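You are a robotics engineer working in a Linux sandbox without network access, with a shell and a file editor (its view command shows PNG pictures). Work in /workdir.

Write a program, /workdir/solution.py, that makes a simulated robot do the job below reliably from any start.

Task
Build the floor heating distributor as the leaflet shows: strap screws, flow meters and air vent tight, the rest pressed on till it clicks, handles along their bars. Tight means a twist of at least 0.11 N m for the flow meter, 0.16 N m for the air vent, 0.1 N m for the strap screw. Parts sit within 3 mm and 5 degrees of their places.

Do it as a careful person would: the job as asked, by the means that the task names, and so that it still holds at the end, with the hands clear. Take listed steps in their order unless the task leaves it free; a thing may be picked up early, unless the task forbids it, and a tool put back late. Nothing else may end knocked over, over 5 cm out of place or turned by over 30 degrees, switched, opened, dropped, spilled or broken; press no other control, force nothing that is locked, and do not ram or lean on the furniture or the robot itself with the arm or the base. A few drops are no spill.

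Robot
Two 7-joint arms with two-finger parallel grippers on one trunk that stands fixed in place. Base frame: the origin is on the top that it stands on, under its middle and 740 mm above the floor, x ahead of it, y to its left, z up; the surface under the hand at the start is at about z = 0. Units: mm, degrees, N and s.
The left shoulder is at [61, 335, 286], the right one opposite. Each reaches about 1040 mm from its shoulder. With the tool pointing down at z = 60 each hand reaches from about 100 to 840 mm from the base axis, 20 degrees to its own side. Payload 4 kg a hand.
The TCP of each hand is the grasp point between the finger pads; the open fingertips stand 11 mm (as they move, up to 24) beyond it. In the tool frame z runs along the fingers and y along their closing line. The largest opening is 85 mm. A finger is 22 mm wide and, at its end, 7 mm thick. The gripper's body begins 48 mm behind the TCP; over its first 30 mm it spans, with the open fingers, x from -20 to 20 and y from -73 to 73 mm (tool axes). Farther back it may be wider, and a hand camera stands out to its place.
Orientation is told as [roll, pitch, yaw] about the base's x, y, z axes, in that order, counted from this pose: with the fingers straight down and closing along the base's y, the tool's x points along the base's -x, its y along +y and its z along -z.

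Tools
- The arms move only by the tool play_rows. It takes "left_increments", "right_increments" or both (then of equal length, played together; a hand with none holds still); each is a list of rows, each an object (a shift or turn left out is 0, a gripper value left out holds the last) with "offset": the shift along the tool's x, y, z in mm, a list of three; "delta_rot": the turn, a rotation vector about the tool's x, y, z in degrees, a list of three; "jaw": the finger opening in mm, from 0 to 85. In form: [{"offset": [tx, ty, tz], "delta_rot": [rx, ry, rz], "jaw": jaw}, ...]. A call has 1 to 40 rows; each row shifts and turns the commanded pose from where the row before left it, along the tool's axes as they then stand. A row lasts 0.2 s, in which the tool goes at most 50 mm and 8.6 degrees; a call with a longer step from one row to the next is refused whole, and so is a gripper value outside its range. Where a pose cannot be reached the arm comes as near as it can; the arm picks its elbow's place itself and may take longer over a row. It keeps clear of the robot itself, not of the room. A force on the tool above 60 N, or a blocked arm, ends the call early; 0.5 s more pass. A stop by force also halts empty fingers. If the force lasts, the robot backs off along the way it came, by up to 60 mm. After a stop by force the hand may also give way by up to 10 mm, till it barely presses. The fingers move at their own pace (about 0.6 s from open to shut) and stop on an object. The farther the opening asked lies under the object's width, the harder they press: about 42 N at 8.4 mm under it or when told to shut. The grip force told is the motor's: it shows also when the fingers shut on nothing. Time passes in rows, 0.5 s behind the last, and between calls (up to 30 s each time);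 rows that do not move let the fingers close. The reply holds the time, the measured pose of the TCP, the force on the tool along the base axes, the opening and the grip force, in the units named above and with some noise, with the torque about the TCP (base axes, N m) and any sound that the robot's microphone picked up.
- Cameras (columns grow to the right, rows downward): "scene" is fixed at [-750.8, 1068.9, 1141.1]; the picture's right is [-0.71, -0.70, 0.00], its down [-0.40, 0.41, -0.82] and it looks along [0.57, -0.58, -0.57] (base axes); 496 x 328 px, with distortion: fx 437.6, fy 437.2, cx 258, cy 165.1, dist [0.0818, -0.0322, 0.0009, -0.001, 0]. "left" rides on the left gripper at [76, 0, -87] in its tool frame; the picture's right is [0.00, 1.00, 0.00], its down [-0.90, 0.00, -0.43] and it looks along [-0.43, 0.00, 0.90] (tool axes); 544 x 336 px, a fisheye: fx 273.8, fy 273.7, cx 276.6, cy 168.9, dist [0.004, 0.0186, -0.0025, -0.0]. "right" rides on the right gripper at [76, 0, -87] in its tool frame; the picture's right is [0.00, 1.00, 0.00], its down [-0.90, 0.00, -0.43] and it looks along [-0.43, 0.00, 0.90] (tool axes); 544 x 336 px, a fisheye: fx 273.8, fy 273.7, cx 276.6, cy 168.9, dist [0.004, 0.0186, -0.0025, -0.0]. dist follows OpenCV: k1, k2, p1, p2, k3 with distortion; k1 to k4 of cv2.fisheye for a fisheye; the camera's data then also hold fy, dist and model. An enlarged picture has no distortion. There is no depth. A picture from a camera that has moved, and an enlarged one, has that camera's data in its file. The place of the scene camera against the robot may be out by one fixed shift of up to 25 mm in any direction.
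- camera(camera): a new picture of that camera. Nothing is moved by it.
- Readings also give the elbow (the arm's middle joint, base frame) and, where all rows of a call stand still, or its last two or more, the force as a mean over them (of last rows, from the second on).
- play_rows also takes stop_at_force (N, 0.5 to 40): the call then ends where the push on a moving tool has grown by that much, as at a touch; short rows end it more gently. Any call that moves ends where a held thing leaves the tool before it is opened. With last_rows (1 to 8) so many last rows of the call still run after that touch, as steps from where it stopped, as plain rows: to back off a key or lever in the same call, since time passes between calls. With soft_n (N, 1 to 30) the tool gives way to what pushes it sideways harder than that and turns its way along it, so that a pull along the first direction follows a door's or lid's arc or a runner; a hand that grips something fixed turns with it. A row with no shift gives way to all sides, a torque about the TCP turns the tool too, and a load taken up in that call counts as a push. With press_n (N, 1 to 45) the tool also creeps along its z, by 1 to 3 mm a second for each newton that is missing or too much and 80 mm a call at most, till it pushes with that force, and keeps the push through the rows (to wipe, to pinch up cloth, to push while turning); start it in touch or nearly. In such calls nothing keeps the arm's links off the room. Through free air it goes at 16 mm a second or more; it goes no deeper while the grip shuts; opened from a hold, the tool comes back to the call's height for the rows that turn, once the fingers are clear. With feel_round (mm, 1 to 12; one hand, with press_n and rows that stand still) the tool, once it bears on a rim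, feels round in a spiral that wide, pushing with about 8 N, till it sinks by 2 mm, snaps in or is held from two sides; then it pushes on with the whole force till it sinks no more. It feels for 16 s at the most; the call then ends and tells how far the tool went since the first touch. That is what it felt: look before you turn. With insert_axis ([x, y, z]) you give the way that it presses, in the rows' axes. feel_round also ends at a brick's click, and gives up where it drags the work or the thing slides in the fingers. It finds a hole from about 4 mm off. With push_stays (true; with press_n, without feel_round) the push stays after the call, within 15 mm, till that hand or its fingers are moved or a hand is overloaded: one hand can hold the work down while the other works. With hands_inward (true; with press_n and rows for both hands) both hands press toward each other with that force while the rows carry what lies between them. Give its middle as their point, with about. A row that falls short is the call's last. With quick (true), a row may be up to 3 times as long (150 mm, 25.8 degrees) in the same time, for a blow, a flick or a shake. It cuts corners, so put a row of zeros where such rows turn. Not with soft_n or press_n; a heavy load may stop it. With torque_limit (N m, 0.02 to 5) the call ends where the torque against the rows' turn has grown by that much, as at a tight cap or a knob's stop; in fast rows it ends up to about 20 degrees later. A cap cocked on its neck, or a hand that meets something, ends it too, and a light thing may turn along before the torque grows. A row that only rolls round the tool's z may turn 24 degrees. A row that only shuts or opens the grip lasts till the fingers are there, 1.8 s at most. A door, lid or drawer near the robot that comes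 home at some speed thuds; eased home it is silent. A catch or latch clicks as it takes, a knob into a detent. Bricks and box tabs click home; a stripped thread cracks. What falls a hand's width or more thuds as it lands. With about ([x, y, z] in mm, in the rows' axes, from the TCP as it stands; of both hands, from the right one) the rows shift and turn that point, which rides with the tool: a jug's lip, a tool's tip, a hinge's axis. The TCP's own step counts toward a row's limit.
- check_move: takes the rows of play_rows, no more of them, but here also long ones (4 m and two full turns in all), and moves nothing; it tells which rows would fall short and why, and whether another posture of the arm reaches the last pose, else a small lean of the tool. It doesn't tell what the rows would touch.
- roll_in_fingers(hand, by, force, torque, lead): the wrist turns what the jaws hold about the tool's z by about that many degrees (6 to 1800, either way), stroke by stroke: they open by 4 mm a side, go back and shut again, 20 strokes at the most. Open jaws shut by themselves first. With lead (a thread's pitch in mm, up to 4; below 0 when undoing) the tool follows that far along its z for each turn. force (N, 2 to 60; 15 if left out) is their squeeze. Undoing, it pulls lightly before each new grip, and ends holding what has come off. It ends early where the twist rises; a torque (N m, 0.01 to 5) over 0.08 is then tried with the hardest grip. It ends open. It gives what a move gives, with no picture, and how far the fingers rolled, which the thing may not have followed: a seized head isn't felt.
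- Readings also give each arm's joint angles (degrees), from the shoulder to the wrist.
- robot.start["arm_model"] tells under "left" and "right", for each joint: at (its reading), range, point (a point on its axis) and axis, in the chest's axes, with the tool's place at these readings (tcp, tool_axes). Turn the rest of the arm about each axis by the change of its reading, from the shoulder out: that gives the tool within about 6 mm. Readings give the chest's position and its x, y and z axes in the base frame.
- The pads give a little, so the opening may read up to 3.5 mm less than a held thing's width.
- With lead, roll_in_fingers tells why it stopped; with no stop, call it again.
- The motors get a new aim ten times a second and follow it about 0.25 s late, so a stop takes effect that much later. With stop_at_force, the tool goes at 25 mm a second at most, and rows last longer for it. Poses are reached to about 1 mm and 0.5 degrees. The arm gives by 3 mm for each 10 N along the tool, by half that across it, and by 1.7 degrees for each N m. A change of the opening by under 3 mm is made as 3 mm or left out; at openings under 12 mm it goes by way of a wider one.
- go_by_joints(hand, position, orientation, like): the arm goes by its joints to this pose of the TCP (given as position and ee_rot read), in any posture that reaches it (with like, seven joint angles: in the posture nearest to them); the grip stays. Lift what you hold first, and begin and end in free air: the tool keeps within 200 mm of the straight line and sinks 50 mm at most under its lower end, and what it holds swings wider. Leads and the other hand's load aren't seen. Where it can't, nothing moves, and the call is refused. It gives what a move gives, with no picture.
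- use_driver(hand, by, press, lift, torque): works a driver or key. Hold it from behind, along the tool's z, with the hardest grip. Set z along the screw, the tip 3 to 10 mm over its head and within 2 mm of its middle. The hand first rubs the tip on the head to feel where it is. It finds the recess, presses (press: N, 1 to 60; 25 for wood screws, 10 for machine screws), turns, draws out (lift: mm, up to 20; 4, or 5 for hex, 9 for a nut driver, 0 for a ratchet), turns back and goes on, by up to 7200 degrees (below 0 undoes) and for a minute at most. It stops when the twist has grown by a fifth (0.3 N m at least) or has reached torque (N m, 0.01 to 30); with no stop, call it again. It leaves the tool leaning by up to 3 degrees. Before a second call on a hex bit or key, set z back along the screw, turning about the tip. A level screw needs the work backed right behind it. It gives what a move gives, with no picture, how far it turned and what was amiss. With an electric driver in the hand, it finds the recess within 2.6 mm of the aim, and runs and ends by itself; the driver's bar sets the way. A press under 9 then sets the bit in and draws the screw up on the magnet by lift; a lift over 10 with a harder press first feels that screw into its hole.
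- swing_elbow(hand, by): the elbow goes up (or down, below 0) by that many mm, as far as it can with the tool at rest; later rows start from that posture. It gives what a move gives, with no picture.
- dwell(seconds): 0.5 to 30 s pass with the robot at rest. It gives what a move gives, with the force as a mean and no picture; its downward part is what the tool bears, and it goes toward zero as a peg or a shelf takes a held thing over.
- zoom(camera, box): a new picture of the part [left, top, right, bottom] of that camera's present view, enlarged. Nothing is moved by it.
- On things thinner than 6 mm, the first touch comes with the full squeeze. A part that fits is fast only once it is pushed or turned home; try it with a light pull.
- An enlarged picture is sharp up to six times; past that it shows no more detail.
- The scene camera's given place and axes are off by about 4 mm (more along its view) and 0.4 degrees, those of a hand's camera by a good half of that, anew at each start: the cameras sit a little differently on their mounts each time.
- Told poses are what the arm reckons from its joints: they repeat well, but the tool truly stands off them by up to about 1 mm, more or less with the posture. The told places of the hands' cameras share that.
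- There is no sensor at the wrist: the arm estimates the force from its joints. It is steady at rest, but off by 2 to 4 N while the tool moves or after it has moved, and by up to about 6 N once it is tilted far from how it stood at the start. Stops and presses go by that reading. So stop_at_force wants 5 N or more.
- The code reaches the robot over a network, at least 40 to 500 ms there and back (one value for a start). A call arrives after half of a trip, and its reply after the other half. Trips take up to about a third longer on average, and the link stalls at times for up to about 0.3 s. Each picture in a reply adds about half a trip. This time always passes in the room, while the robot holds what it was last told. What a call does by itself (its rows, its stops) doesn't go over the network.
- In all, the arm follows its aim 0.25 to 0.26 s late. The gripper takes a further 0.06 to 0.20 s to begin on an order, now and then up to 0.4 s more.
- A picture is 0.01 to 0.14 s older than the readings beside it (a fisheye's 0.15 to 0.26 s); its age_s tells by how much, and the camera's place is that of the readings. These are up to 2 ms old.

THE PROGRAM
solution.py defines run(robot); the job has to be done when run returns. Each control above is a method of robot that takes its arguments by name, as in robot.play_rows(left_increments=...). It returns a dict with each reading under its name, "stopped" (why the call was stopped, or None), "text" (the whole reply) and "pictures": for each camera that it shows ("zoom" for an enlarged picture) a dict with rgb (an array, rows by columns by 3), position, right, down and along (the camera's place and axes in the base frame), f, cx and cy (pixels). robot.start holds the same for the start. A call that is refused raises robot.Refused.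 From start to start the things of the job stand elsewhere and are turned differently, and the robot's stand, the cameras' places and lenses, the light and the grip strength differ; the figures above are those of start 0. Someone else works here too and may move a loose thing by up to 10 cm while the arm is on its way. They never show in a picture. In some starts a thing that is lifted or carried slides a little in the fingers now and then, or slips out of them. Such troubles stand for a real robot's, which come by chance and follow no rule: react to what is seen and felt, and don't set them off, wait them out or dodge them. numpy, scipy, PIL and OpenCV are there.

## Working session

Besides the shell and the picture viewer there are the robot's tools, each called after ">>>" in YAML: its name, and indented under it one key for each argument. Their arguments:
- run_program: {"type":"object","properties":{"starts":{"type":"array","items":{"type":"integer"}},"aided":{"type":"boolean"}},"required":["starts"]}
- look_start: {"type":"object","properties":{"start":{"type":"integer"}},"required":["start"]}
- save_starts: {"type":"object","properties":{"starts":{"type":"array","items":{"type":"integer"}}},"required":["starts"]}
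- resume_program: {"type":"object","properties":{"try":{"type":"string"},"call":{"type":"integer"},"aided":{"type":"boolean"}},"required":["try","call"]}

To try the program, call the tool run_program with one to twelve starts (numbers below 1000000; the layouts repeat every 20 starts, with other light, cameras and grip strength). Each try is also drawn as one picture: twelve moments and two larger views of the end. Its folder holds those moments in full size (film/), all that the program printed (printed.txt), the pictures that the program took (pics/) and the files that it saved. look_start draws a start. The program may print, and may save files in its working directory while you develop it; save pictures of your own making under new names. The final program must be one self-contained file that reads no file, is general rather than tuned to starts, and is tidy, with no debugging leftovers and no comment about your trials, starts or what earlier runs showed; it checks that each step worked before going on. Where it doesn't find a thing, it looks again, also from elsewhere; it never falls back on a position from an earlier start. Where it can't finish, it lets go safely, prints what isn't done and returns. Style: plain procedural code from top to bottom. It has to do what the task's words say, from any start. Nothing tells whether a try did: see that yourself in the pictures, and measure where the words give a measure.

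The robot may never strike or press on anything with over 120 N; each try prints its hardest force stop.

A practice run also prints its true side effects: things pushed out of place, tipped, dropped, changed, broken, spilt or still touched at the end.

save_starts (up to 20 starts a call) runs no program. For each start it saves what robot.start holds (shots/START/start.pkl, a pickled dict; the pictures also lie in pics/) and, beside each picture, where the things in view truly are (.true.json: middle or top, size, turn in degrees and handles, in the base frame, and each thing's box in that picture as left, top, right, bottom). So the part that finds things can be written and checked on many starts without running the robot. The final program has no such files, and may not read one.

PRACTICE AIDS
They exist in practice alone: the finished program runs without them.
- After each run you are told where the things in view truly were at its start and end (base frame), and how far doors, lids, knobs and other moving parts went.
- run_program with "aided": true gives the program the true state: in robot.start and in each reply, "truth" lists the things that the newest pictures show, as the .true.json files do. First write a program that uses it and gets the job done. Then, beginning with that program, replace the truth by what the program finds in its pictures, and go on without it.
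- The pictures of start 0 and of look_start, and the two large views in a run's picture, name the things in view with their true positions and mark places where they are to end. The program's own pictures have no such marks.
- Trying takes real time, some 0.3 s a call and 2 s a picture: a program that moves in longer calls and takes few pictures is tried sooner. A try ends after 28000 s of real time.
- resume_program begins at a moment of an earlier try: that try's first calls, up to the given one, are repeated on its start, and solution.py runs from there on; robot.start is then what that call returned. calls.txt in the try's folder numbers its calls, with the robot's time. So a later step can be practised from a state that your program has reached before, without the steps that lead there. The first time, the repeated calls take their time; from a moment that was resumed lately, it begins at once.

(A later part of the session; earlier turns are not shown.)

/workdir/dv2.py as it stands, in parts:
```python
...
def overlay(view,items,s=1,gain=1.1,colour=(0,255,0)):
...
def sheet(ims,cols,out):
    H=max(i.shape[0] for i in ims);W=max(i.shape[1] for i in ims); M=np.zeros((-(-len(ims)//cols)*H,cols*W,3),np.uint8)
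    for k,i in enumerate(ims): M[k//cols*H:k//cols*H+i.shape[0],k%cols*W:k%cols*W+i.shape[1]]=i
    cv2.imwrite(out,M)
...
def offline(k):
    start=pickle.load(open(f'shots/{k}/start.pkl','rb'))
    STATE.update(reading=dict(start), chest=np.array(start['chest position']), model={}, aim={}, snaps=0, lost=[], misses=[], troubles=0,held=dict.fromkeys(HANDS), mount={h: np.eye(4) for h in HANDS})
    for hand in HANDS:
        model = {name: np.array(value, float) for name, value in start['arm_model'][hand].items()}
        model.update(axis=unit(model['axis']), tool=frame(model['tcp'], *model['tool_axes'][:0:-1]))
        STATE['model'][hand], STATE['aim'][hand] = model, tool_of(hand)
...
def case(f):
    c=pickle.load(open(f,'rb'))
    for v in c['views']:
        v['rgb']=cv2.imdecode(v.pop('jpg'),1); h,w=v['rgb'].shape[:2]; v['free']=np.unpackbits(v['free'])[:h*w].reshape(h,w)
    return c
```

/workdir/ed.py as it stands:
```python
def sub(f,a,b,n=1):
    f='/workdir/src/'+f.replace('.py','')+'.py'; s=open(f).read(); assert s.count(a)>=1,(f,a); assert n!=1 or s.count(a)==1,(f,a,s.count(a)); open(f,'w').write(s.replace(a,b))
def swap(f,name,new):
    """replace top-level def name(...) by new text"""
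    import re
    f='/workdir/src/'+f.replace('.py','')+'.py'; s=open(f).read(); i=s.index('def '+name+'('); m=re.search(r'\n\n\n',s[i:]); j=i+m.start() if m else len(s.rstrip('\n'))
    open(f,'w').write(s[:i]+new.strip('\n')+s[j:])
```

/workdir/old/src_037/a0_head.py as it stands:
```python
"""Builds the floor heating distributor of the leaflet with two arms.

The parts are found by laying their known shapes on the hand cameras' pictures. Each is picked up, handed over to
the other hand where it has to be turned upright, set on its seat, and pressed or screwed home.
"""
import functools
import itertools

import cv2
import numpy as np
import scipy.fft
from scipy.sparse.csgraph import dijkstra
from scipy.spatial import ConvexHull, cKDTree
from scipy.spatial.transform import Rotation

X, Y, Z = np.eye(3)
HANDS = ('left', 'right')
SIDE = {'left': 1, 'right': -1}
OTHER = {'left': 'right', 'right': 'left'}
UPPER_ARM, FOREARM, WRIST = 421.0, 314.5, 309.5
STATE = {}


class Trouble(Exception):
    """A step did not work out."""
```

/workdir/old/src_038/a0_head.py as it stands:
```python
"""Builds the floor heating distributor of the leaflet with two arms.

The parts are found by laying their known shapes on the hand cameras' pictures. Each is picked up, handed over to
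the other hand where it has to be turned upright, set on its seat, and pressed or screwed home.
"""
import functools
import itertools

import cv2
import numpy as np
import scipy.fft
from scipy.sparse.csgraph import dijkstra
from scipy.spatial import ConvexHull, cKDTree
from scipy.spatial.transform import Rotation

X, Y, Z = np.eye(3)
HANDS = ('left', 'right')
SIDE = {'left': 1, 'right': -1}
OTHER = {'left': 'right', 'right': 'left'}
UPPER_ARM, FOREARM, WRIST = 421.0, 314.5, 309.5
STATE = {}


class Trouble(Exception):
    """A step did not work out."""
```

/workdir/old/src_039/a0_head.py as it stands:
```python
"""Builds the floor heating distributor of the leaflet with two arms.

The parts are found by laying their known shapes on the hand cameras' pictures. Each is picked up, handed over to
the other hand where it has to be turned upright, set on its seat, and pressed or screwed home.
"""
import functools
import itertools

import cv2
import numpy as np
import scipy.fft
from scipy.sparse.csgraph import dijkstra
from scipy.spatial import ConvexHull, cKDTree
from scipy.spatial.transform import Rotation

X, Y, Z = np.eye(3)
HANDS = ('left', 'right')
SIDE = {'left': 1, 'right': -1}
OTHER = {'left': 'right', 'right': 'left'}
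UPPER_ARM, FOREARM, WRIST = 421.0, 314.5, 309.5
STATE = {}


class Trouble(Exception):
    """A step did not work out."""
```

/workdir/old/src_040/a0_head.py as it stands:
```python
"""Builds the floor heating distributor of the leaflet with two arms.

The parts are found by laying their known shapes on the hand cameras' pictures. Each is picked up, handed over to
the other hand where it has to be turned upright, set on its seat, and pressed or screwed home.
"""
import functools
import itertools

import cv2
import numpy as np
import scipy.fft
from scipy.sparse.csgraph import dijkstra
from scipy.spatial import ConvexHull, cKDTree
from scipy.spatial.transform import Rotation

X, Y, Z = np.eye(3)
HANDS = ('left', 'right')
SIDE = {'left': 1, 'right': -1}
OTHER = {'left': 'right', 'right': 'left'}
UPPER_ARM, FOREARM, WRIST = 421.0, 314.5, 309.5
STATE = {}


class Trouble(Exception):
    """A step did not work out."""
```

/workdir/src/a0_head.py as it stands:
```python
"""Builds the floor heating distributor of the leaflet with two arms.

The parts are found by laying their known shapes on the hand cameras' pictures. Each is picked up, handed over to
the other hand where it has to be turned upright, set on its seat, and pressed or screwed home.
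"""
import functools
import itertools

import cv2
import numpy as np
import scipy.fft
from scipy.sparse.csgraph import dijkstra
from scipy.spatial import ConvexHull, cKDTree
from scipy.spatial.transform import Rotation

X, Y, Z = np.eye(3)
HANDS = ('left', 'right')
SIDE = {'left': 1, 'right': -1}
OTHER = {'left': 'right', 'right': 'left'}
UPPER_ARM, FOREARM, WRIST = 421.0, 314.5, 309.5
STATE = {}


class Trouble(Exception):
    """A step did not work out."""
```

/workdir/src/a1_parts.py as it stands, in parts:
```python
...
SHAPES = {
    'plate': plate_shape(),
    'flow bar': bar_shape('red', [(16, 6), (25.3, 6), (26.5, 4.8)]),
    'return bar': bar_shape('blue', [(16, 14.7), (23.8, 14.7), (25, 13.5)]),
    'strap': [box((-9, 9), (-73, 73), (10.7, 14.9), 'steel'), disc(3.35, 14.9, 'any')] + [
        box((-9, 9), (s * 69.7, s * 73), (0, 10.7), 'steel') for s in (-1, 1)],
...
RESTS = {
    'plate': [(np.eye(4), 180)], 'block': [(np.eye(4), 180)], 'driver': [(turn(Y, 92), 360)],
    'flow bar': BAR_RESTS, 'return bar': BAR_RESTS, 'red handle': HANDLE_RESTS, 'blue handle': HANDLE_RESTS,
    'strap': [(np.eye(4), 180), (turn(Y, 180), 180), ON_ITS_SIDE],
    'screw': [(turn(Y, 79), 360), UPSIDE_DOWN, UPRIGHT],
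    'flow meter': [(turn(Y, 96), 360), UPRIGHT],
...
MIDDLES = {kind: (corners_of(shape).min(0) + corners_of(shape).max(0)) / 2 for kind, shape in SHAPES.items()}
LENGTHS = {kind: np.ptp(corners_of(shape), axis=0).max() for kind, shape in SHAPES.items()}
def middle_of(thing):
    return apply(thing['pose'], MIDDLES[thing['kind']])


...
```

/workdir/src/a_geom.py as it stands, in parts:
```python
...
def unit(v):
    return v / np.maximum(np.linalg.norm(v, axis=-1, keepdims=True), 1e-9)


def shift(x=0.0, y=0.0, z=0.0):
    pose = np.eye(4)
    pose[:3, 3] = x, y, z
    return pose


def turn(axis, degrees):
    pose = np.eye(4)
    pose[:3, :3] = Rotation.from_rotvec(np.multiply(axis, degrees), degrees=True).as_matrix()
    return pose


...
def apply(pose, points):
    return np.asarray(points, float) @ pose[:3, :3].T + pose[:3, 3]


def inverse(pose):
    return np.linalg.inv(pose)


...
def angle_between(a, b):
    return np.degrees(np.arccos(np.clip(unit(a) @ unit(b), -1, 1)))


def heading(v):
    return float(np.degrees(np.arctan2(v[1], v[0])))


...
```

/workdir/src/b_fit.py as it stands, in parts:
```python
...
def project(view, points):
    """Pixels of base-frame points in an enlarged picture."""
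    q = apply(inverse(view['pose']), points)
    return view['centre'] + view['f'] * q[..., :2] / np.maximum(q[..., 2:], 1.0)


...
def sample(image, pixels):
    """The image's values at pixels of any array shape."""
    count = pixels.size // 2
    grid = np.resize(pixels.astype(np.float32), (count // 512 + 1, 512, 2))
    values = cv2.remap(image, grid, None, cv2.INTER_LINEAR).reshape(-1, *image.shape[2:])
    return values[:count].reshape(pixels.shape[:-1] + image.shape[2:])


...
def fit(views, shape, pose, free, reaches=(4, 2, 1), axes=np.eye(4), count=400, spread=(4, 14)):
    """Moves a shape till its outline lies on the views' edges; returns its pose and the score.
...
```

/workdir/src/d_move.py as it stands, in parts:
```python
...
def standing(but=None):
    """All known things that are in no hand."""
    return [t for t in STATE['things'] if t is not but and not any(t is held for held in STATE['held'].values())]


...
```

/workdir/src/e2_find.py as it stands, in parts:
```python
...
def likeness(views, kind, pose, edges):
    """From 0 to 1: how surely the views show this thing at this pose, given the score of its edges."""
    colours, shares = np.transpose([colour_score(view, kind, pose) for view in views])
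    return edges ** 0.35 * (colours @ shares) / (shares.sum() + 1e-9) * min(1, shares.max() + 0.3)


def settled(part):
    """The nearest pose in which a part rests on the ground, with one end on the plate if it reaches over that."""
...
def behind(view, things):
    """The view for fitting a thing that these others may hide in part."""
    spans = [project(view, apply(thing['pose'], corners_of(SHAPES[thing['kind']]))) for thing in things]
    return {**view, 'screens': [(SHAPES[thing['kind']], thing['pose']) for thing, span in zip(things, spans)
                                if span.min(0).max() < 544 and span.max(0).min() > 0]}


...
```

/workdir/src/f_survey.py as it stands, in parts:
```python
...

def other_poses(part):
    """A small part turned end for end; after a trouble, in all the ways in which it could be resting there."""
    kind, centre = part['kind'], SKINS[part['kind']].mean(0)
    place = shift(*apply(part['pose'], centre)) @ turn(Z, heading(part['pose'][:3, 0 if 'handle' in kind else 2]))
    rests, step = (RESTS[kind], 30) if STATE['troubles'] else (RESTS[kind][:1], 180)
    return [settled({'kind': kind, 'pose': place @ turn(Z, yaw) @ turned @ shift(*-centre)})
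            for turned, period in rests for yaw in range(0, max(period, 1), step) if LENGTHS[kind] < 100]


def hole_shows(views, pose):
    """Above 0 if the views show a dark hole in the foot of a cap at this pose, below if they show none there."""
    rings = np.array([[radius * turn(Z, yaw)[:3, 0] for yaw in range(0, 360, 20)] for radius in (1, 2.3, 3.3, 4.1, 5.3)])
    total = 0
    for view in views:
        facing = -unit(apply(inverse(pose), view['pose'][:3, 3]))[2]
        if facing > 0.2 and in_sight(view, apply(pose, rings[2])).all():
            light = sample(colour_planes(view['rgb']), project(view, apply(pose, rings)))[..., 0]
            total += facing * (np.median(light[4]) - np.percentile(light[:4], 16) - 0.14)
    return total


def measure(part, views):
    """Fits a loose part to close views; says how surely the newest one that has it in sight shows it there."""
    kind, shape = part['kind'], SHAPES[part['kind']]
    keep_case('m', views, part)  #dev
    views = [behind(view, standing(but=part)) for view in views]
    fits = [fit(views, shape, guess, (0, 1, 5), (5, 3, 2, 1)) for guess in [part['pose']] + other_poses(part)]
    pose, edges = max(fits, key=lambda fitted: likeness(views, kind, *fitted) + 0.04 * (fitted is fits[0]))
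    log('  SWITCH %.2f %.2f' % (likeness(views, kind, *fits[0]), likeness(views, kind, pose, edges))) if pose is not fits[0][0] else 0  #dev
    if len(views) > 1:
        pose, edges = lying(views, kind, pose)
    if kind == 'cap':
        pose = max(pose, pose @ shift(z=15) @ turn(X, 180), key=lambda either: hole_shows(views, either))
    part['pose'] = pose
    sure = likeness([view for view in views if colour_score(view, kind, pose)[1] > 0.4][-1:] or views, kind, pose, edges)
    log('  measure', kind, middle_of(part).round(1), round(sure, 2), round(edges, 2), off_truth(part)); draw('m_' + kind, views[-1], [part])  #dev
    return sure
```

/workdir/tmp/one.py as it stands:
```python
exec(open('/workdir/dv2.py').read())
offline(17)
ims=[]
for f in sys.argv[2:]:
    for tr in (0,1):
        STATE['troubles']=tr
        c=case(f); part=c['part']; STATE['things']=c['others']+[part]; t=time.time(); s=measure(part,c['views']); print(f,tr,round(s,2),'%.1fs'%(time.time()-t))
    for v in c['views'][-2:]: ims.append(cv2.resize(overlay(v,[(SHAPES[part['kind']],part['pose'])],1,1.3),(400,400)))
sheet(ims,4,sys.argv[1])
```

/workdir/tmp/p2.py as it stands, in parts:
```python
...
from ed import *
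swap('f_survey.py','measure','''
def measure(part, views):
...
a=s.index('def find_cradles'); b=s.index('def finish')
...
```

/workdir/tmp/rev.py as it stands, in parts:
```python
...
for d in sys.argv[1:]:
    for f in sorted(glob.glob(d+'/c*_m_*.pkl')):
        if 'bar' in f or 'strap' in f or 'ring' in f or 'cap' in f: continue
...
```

View /workdir/tmp/o.png

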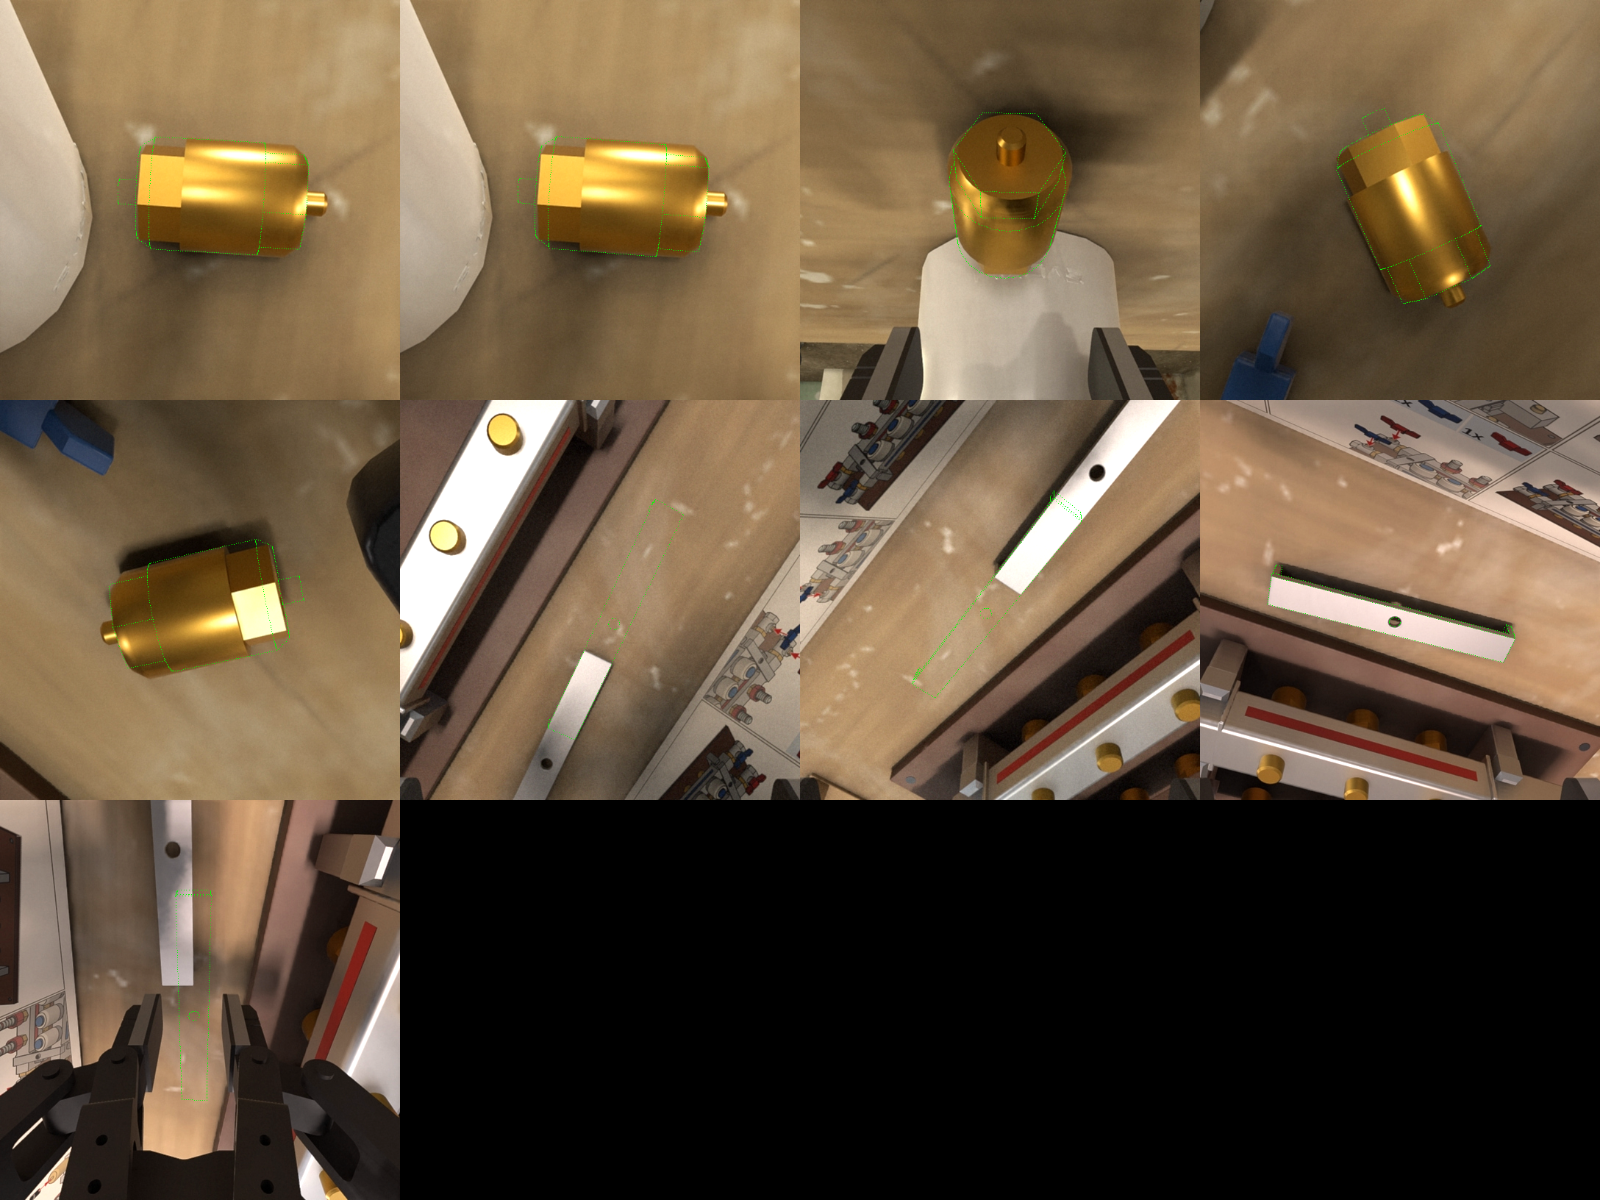

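```bash
cd /workdir; cat > tmp/two.py <<'E'
exec(open('/workdir/dv2.py').read())
offline(17)
ims=[]
for f in sys.argv[2:]:
    c=case(f); part=c['part']; STATE['things']=c['others']+[part]; kind=part['kind']
    views=[behind(v,standing(but=part)) for v in c['views']]
    for g in [part['pose']]+other_poses(part):
        p,e=fit(views,SHAPES[kind],g,(0,1,5),(5,3,2,1)); print(g[:3,2].round(2),apply(g,MIDDLES[kind]).round(1),apply(p,MIDDLES[kind]).round(1),round(e,2),round(likeness(views,kind,p,e),2))
        ims.append(cv2.resize(overlay(views[-1],[(SHAPES[kind],p)],1,1.3),(400,400)))
sheet(ims,3,sys.argv[1])
E
python tmp/two.py tmp/o.png runs/040_start403/c1149_m* runs/040_start403/c1276_m* runs/040_start405/c*_m_air* | cut -c1-150
```

```text
[-0.99 -0.13  0.  ] [140.2 340.1  16. ] [140.6 342.9  16. ] 0.32 0.6
[-0.99 -0.13  0.  ] [140.2 340.1  16. ] [140.6 342.9  16. ] 0.32 0.6
[0.99 0.13 0.  ] [138.4 340.1  16. ] [135.6 342.4  16. ] 0.21 0.42
[-0.95  0.3   0.  ] [128.6  12.2  16. ] [128.4  13.6  16. ] 0.29 0.56
[-0.95  0.3   0.  ] [128.6  12.2  16. ] [128.4  13.6  16. ] 0.29 0.56
[ 0.95 -0.3   0.  ] [126.9  12.9  16. ] [123.4  15.6  16. ] 0.21 0.4
[ 1.   -0.03  0.  ] [175.6 307.4  16. ] [175.6 307.8  16. ] 0.56 0.79
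[ 1.   -0.03  0.  ] [175.6 307.4  16. ] [175.6 307.8  16. ] 0.56 0.79
[-1.    0.03  0.  ] [177.5 307.1  16. ] [181.1 307.4  16. ] 0.18 0.43
[ 1.   -0.03  0.  ] [175.6 307.7  16. ] [175.6 307.7  16. ] 0.55 0.79
[ 1.   -0.03  0.  ] [175.6 307.7  16. ] [175.6 307.7  16. ] 0.55 0.79
[-1.    0.03  0.  ] [177.4 307.5  16. ] [177.5 307.5  16. ] 0.23 0.5
```

```bash
cd /workdir; cat > tmp/e.py <<'E'
from ed import *
swap('f_survey','other_poses','''
def other_poses(part):
    """A small part turned end for end; after a trouble, in all the ways in which it could be resting there."""
    kind = part['kind']
    place = shift(*middle_of(part)) @ turn(Z, heading(part['pose'][:3, 0 if 'handle' in kind else 2]))
    rests, step = (RESTS[kind], 30) if STATE['troubles'] else (RESTS[kind][:1], 180)
    return [settled({'kind': kind, 'pose': place @ turn(Z, yaw) @ turned @ shift(*slide * Z - MIDDLES[kind])})
            for turned, period in rests for yaw in range(0, max(period, 1), step)
            for slide in (0, 5)[:1 + (yaw == 180)] if LENGTHS[kind] < 100]
''')
E
PYTHONPATH=/workdir:$PYTHONPATH python tmp/e.py; python tmp/two.py tmp/o.png runs/040_start403/c1149_m* runs/040_start403/c1276_m* runs/040_start405/c*_m_air* | cut -c1-150
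cat > tmp/remeas2.py <<'E'
exec(open('/workdir/dv2.py').read())
offline(17); STATE['troubles']=1
L=[]
def log(*a,quiet=False): L.append(a)
ims=[]
for d in sys.argv[2:]:
    for f in sorted(glob.glob(d+'/c*_m_*.pkl')):
        if 'bar' in f or 'strap' in f: continue
        c=case(f); part=c['part']; STATE['things']=c['others']+[part]; L.clear(); old=part['pose']; s=measure(part,c['views'])
        sw=[a for a in L if 'SWITCH' in a[0]]
        if sw and s>0.33 and angle_between(old[:3,2],part['pose'][:3,2])>25:
            im=cv2.resize(overlay(c['views'][-1],[(SHAPES[part['kind']],part['pose'])],1,1.3)[72:-72,72:-72],(260,260))
            cv2.putText(im,f[14:24]+sw[0][0][8:],(2,14),0,0.5,(0,255,255)); ims.append(im)
print(len(ims))
if ims: sheet(ims,6,sys.argv[1])
E
(python tmp/remeas2.py tmp/o1.png runs/040_* & python tmp/remeas2.py tmp/o2.png runs/039_*; wait)
```

```text
[-0.99 -0.13  0.  ] [140.2 340.1  16. ] [140.6 342.9  16. ] 0.32 0.6
[-0.99 -0.13  0.  ] [140.2 340.1  16. ] [140.6 342.9  16. ] 0.32 0.6
[0.99 0.13 0.  ] [140.2 340.1  16. ] [135.6 342.4  16. ] 0.21 0.42
[0.99 0.13 0.  ] [145.1 340.8  16. ] [147.3 343.4  16. ] 0.6 0.78
[-0.95  0.3   0.  ] [128.6  12.2  16. ] [128.4  13.6  16. ] 0.29 0.56
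[-0.95  0.3   0.  ] [128.6  12.2  16. ] [128.4  13.6  16. ] 0.29 0.56
[ 0.95 -0.3   0.  ] [128.6  12.2  16. ] [134.3  11.1  16. ] 0.48 0.71
[ 0.95 -0.3   0.  ] [133.4  10.7  16. ] [134.3  11.1  16. ] 0.48 0.71
[ 1.   -0.03  0.  ] [175.6 307.4  16. ] [175.6 307.8  16. ] 0.56 0.79
[ 1.   -0.03  0.  ] [175.6 307.4  16. ] [175.6 307.8  16. ] 0.56 0.79
[-1.    0.03  0.  ] [175.6 307.4  16. ] [177.5 307.5  16. ] 0.2 0.48
[-1.    0.03  0.  ] [170.6 307.5  16. ] [169. 308.  16.] 0.22 0.55
[ 1.   -0.03  0.  ] [175.6 307.7  16. ] [175.6 307.7  16. ] 0.55 0.79
[ 1.   -0.03  0.  ] [175.6 307.7  16. ] [175.6 307.7  16. ] 0.55 0.79
[-1.    0.03  0.  ] [175.6 307.7  16. ] [177.5 307.5  16. ] 0.23 0.5
[-1.    0.03  0.  ] [170.6 307.9  16. ] [169.1 308.   16. ] 0.27 0.59
1
16
```

```bash
cd /workdir; python - <<'E'
import cv2,numpy as np
a=cv2.imread('tmp/o2.png');b=cv2.imread('tmp/o1.png');print(a.shape,b.shape)
a[-260:,-260:]=b[:260,:260]; cv2.imwrite('tmp/o.png',a)
E
```

```text
(260, 1560, 3) (780, 1560, 3)
```

View /workdir/tmp/o.png

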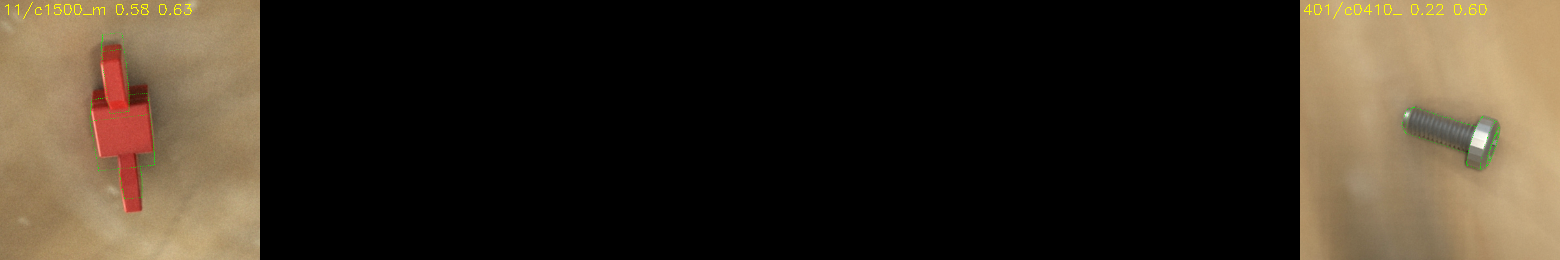

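View /workdir/tmp/o1.png

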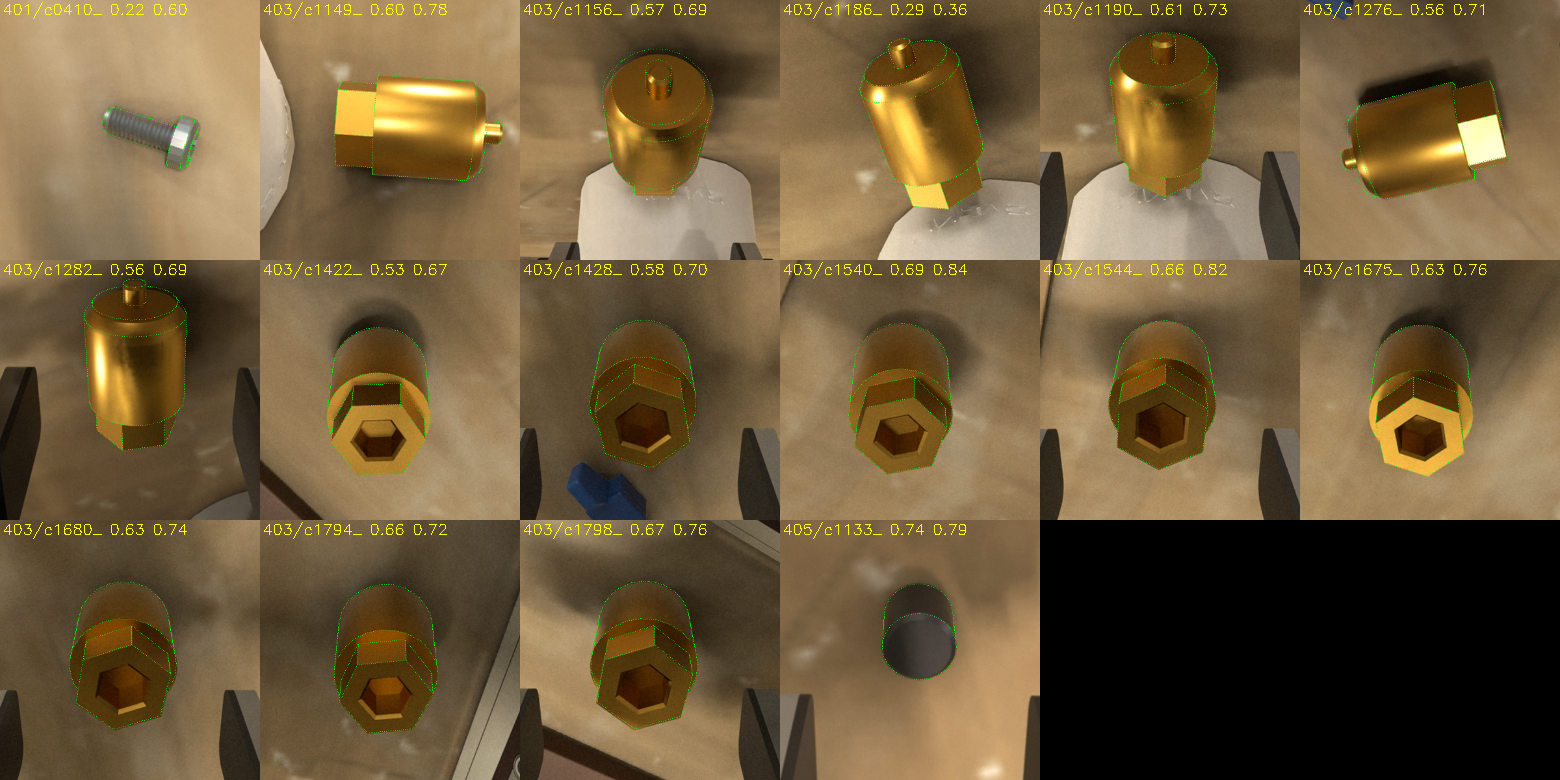

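```bash
cd /workdir; cat > tmp/caph.py <<'E'
exec(open('/workdir/dv2.py').read())
offline(17); STATE['troubles']=1
def log(*a,quiet=False): pass
ims=[]
for f in sorted(glob.glob('runs/0[34]*/c*_m_cap.pkl')):
    c=case(f); part=c['part']; STATE['things']=c['others']+[part]; s=measure(part,c['views'])
    if s<0.35: continue
    v=c['views'][-1]
    for p in (part['pose'],part['pose']@shift(z=15)@turn(X,180)):
        facing=-unit(apply(inverse(p),v['pose'][:3,3]))[2]
        if facing>0.25:
            g=np.dstack([*np.meshgrid(*[np.linspace(-8,8,64)]*2),np.zeros((64,64))]); im=sample(v['rgb'],project(v,apply(p,g)))[...,::-1]
            h=hole_shows([v],p)/facing
            im=np.clip(im*(100/np.percentile(im[16:48,16:48],80)),0,255).astype(np.uint8); im=np.pad(im,((14,0),(0,4),(0,0))); cv2.putText(im,'%.2f'%h,(2,11),0,0.4,(0,255,255)); ims.append((h,im))
ims.sort(key=lambda t:t[0]); sheet([i for _,i in ims],20,'tmp/o.png'); print(len(ims))
E
python tmp/caph.py; python tmp/one.py tmp/o2.png runs/039_start11/c1500_m* runs/040_start405/c1133_m* | cut -c1-150; grep -n "#1500 " -B6 -A6 runs/039_start11/log.txt | cut -c1-150
```

```text
189
  flat 0.36 propped 0.68 [ 4.8 -3.6  0. ] 1.9
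  measure red handle [182.6 351.2  10.5] 0.58 0.36 
runs/039_start11/c1500_m_red_handle.pkl 0 0.58 0.2s
  SWITCH 0.58 0.63
  flat 0.51 propped 0.53 [-2.1  1.7 -1.7] 19.0
  measure red handle [187.  347.8  10.5] 0.68 0.51 
runs/039_start11/c1500_m_red_handle.pkl 1 0.68 0.8s
  flat 0.65 propped 0.65 [-0.   0.1  0.2] 0.4
  measure cap [163.2 126.2   7.5] 0.7 0.65 
runs/040_start405/c1133_m_cap.pkl 0 0.7 0.2s
  SWITCH 0.74 0.79
  flat 0.77 propped 0.78 [-0.1 -0.2 -0.8] 0.4
  measure cap [163.3 126.6   7.5] 0.75 0.77 
runs/040_start405/c1133_m_cap.pkl 1 0.75 0.4s
429-3331 #1474 pick red handle right [183.0, 351.0, 11.0] cost 2.4 tilt 0 False 1
430-3337 #1479   flat 0.74 propped 0.75 [0.1, -0.1, -0.3] 1.8
431-3337 #1479   measure red handle [182.9, 351.1, 10.5] 0.86 0.74 ERR [1, 0, -1] tilt 0/0
432-3343 #1482   grip right 6.1 of 6
433-3345 #1484     > play_rows {} stopped in row 1 (right hand): the held thing left the tool
434-3347 #1485 trouble the red handle has slipped
435:3381 #1500   flat 0.66 propped 0.69 [0.2, -0.0, 0.1] 1.8
436:3381 #1500   measure red handle [187.2, 347.6, 10.5] 0.83 0.66 ERR [0, 0, -1] tilt 0/0
437:3381 #1500 pick red handle left [187.0, 348.0, 10.0] cost 3.7 tilt 42 False 2
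438-3386 #1504   flat 0.58 propped 0.64 [0.1, 0.1, -0.6] 0.9
439-3386 #1504   measure red handle [187.1, 347.7, 10.5] 0.8 0.58 ERR [0, 0, -1] tilt 0/0
440-3393 #1507   grip left 53.6 of 53
441-3395 #1510   hold red handle moved 1.0 edges 0.45 w 53.6 [0.3, 0.9, -0.1][0.0, 1.3, 0.0] ERR [0, 0, -1] tilt 0/0
442-3395 #1510 aside red handle [325.0, 198.0, 32.0]
443-3433 #1527   flat 0.58 propped 0.63 [0.2, 0.1, -0.8] 0.8
```

View /workdir/tmp/o.png

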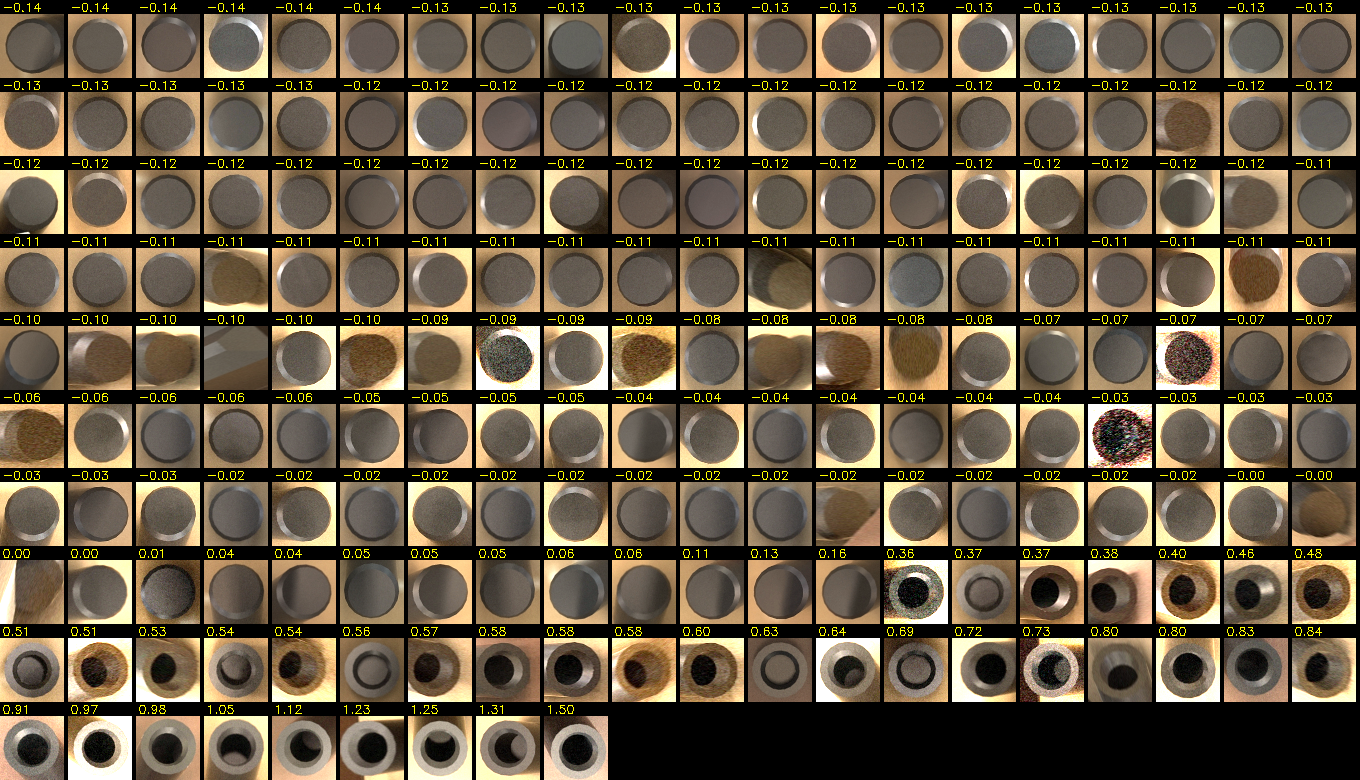

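```bash
cd /workdir; cat > tmp/e.py <<'E'
from ed import *
sub('f_survey',"np.median(light[4]) - np.percentile(light[:4], 16) - 0.14","np.median(light[4] - light[:4].min(0)) - 0.3")
sub('f_survey','''    fits = [fit(views, shape, guess, (0, 1, 5), (5, 3, 2, 1)) for guess in [part['pose']] + other_poses(part)]
    pose, edges = max(fits, key=lambda fitted: likeness(views, kind, *fitted) + 0.04 * (fitted is fits[0]))
    log('  SWITCH %.2f %.2f' % (likeness(views, kind, *fits[0]), likeness(views, kind, pose, edges))) if pose is not fits[0][0] else 0  #dev
''','''    best = first = fit(views, shape, part['pose'], (0, 1, 5), (5, 3, 2, 1))
    for _ in range(2):
        fits = [fit(views, shape, guess, (0, 1, 5), (5, 3, 2, 1)) for guess in other_poses(kind, best[0])]
        best = max([best] + fits, key=lambda fitted: likeness(views, kind, *fitted) + 0.04 * (fitted is first))
    pose, edges = best
    log('  SWITCH %.2f %.2f' % (likeness(views, kind, *first), likeness(views, kind, pose, edges))) if best is not first else 0  #dev
''')
swap('f_survey','other_poses','''
def other_poses(kind, pose):
    """A small part turned end for end; after a trouble, in all the ways in which it could be resting there."""
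    place = shift(*apply(pose, MIDDLES[kind])) @ turn(Z, heading(pose[:3, 0 if 'handle' in kind else 2]))
    rests, step = (RESTS[kind], 30) if STATE['troubles'] else (RESTS[kind][:1], 180)
    return [settled({'kind': kind, 'pose': place @ turn(Z, yaw) @ turned @ shift(*slide * Z - MIDDLES[kind])})
            for turned, period in rests for yaw in range(0, max(period, 1), step)
            for slide in (0, 5)[:1 + (yaw == 180)] if LENGTHS[kind] < 100]
''')
E
PYTHONPATH=/workdir:$PYTHONPATH python tmp/e.py; python tmp/caph.py & python tmp/one.py tmp/o2.png runs/039_start11/c1500_m* runs/040_start405/c1133_m* | cut -c1-150; wait
```

```text
  flat 0.36 propped 0.68 [ 4.8 -3.6  0. ] 1.9
  measure red handle [182.6 351.2  10.5] 0.58 0.36 
runs/039_start11/c1500_m_red_handle.pkl 0 0.58 0.2s
  SWITCH 0.58 0.84
  flat 0.67 propped 0.68 [ 0.2 -0.1  0.1] 2.0
  measure red handle [187.2 347.6  10.5] 0.84 0.67 
runs/039_start11/c1500_m_red_handle.pkl 1 0.84 1.8s
  flat 0.65 propped 0.65 [-0.   0.1  0.2] 0.4
  measure cap [163.2 126.2   7.5] 0.71 0.65 
runs/040_start405/c1133_m_cap.pkl 0 0.71 0.3s
  SWITCH 0.74 0.79
  flat 0.77 propped 0.78 [-0.1 -0.2 -0.8] 0.4
  measure cap [163.3 126.6   7.5] 0.75 0.77 
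runs/040_start405/c1133_m_cap.pkl 1 0.75 0.8s
189
```

View /workdir/tmp/o.png

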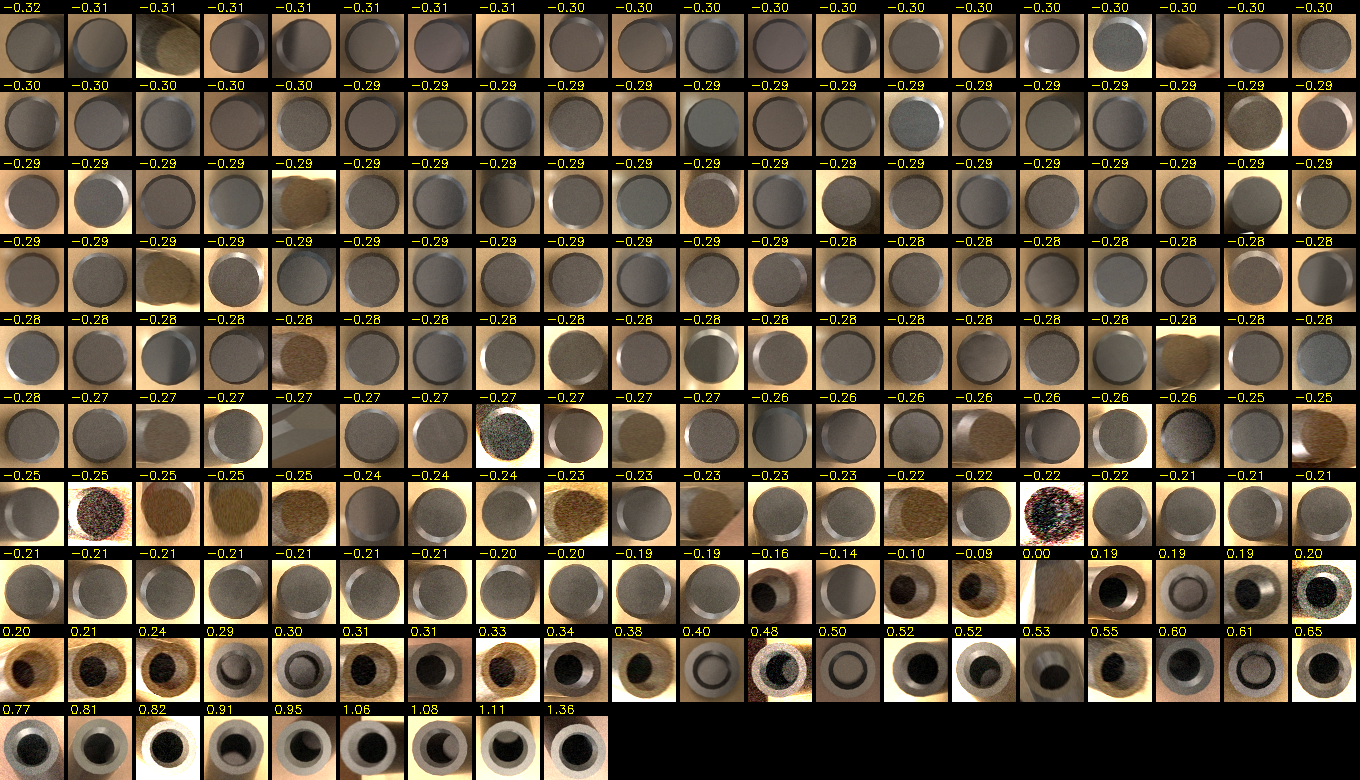

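```bash
cd /workdir; cat > tmp/e.py <<'E'
from ed import *
sub('f_survey',"np.median(light[4] - light[:4].min(0)) - 0.3","np.median(light[4]) - np.percentile(light[:4], 16) - 0.4")
E
PYTHONPATH=/workdir:$PYTHONPATH python tmp/e.py; sed -n 60,100p tmp/mock.py; (time python tmp/mock.py 0 1 2 3 4 5 6 7 8 9 > tmp/r1.txt 2>&1) 2>&1 | grep real & python tmp/mock.py 10 11 12 13 14 15 16 17 18 19 > tmp/r2.txt 2>&1; wait; cut -c1-230 tmp/r1.txt tmp/r2.txt
```

```text
    part=STATE['held'][hand]
    if rng.random()<DROP and not part.get('dropped'):
        part['dropped']=True; lay=part['pose']; kind=part['kind']; move(hand,shift(z=60)@STATE['aim'][hand]); STATE['robot'].block[hand]=0; STATE['held'][hand]=None
        hm=widened(height_map(standing(but=part)),1); n=rng.integers(len(RESTS[kind]))
        for k in range(200):
            spot=middle_of(part)[:2]+rng.normal(0,25+k,2); pose=rested(kind,turn(Z,rng.uniform(0,360))@RESTS[kind][n][0],*spot); pose=settled({'kind':kind,'pose':pose})
            if on_table(spot,20) and gap(hm,apply(pose,SKINS[kind]))>-0.5: break
        part['pose']=pose; part['tried']=[]; PICK.append('<%s %d>'%(kind,n)); raise Trouble('dropped')
    _lift(hand)
DROP=float(os.environ.get('D',0))
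VERB=bool(os.environ.get('V')); NOISE=float(os.environ.get('N',0))
for K in map(int,sys.argv[1:]):
    EV=[];PICK=[]; rng=np.random.default_rng(K+int(os.environ.get('S',0))); parked_balls.cache_clear(); t0=time.process_time(); R=Fake(K)
    import io,contextlib
    out=io.StringIO()
    with contextlib.redirect_stdout(out): run(R)
    lines=[l for l in out.getvalue().splitlines() if 'trying again' not in l]
    print(K,'t',round(R.t),'calls',R.n,'cpu',round(time.process_time()-t0),'|',' '.join(PICK),'|','; '.join(lines),'\n    ',('\n' if VERB else '; ').join(EV),flush=True)
real	5m36.973s
0 t 1794 calls 754 cpu 27 | r0 r0 r0 l0 l0 r15! l0 r0 l0 l15 l0 l0 l0 r0 r0 r0 r0 l0 r15! l0 l0 | the distributor is built 
     aside screw
1 t 1902 calls 811 cpu 28 | l42 l0 l0 l0 l0!R r0 l0 l0! r0 l30 l0 l0 l0 l0 r0 r0 r30 l0 l0 l0 l0! r0 l0 | the distributor is built 
     aside screw; aside flow meter; aside blue handle
2 t 1904 calls 812 cpu 31 | r0 l0 r0 l0 l0 l0 l15! r0!R l0 l0 l0 r0 l0 l0 l0 r0 r0 l15! l0 l0 r30! r0 r0 | the distributor is built 
     aside flow meter; aside flow meter; aside blue handle
3 t 1757 calls 737 cpu 28 | l0 r0 r0 l0 l0 l0 l0 l0 l0 l0 l15! l0 l0! r0 l0 l0 l0 l42 l0 l0 l15! | the distributor is built 
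     aside actuator
4 t 1891 calls 816 cpu 34 | l25 r0 l0 r0 l0 l25!R l0 r30! l0 l0 l0 r0 l0 l30! l0 l0 l0 r0 l0 l0 l0 l0! r0 l0 | the distributor is built 
     aside screw; aside flow meter; aside lock ring; aside blue handle
5 t 1788 calls 755 cpu 31 | l0 r0 r0 l0 l0 l0 r0 l0 l0 r0 r0 l0 l0 r52 r0 r0! l0 r15 r0 r15! r0 | the distributor is built 
     aside thermometer
6 t 1819 calls 775 cpu 30 | r0 l15 l0! l0 l0 l0 r15! l0! l0 r0 l0 l30! l0 l0 l0 r30 l0 r0 r0 l0 l0 r0 l0 | the distributor is built 
     aside flow meter; aside flow meter; aside lock ring
7 t 1774 calls 753 cpu 33 | l0 r0 r0 l0 l0 r0 l0 r0 l0 l0 l0 l0 l0 r0 r0 r30! r0 r15 l0! r0 r0 r0 | the distributor is built 
     aside thermometer; aside cap
8 t 1848 calls 772 cpu 58 | r0 r0 r0 r0 r0 l0 r0! r0 l0 l0 l0 r15! l0 r30 r0 r0 r0! l0 r0 l0 r0 l15! | the distributor is built 
     aside flow meter; aside thermometer
9 t 1821 calls 762 cpu 30 | r0!R l0 r0 r0 r0 l0 l0 l0 l0 l0 l0 r0 l15! r0 r15 r42 r0 l0 l0 r0 r0 | the distributor is built 
     aside screw
10 t 1791 calls 753 cpu 29 | r0! r0 l0 r0 r0 l0 l0 l0 l15 l0 r0 r0 l0 l0 l15 r0 r0 r0 l0 l0! l15! | the distributor is built 
     aside strap
11 t 1783 calls 758 cpu 25 | l0 r0 r0 r0 r0 r15! r0 r0 l0 l0 l0 l15! l0 r0 r0 r0 r0 l0 r0 r30! r0 r0! | the distributor is built 
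     aside screw; aside blue handle
12 t 1845 calls 783 cpu 29 | l0 r0 r0 r0 r0 l0! l0 l0 l0 r15 l0 l0 l0 r30 r30! l0 r15 r0 l0 r0 r30! r0 r0 | the distributor is built 
     aside screw; aside actuator; aside blue handle
13 t 1785 calls 747 cpu 28 | l0 r0 r0 r0 l0 l0 l0 l0 l15 l0 l0 l30! l0 l0 l0 r0 r0 r0 l0 r15! r15! | the distributor is built 
     aside lock ring
14 t 1821 calls 769 cpu 33 | l0 r0 r0 r0 l42! r0 l0 l0 r0 l0 l0 r0 l0 l0 r0 r15 r0! l0 l42 l0 r15! l0 | the distributor is built 
     aside screw; aside thermometer
15 t 1769 calls 738 cpu 29 | r0 l0 r0! l0 l0 l0 l0 l0 l0 r0 l0 l0 r0 l0 r0 r0 l52 l0 l0! r0 l0 | the distributor is built 
     aside blue handle
16 t 1807 calls 768 cpu 31 | l0 r0 l0 l0 l0 l0! l0 r15 l30! l0 l0 l0 l0 l0 l0 r0 r30 l0 r0 l15! r0 r15! | the distributor is built 
     aside screw; aside flow meter
17 t 1788 calls 750 cpu 25 | l0 r0 l0 l0 l0 l0! r0 r0 l15 l0 l0 l15! l0 l0 r0 r0 r0 l0 l0 l0 l0 | the distributor is built 
     aside screw
18 t 1808 calls 762 cpu 31 | r0 l0 l0 r0 r0 l42! l0 r0 r0 l0 l0 r0 l0 r0 r15 r0 r0 r0 r0 r0 l30! l0 | the distributor is built 
     aside screw; aside red handle
19 t 1752 calls 738 cpu 32 | r0 l0 l45!R l0 l0 l0! l0 r0 l0 l0 l0 r0 l0 l15! l0 r0 r42 r0 r15 l0 l15! l0 | the distributor is built 
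     aside strap; aside screw
```

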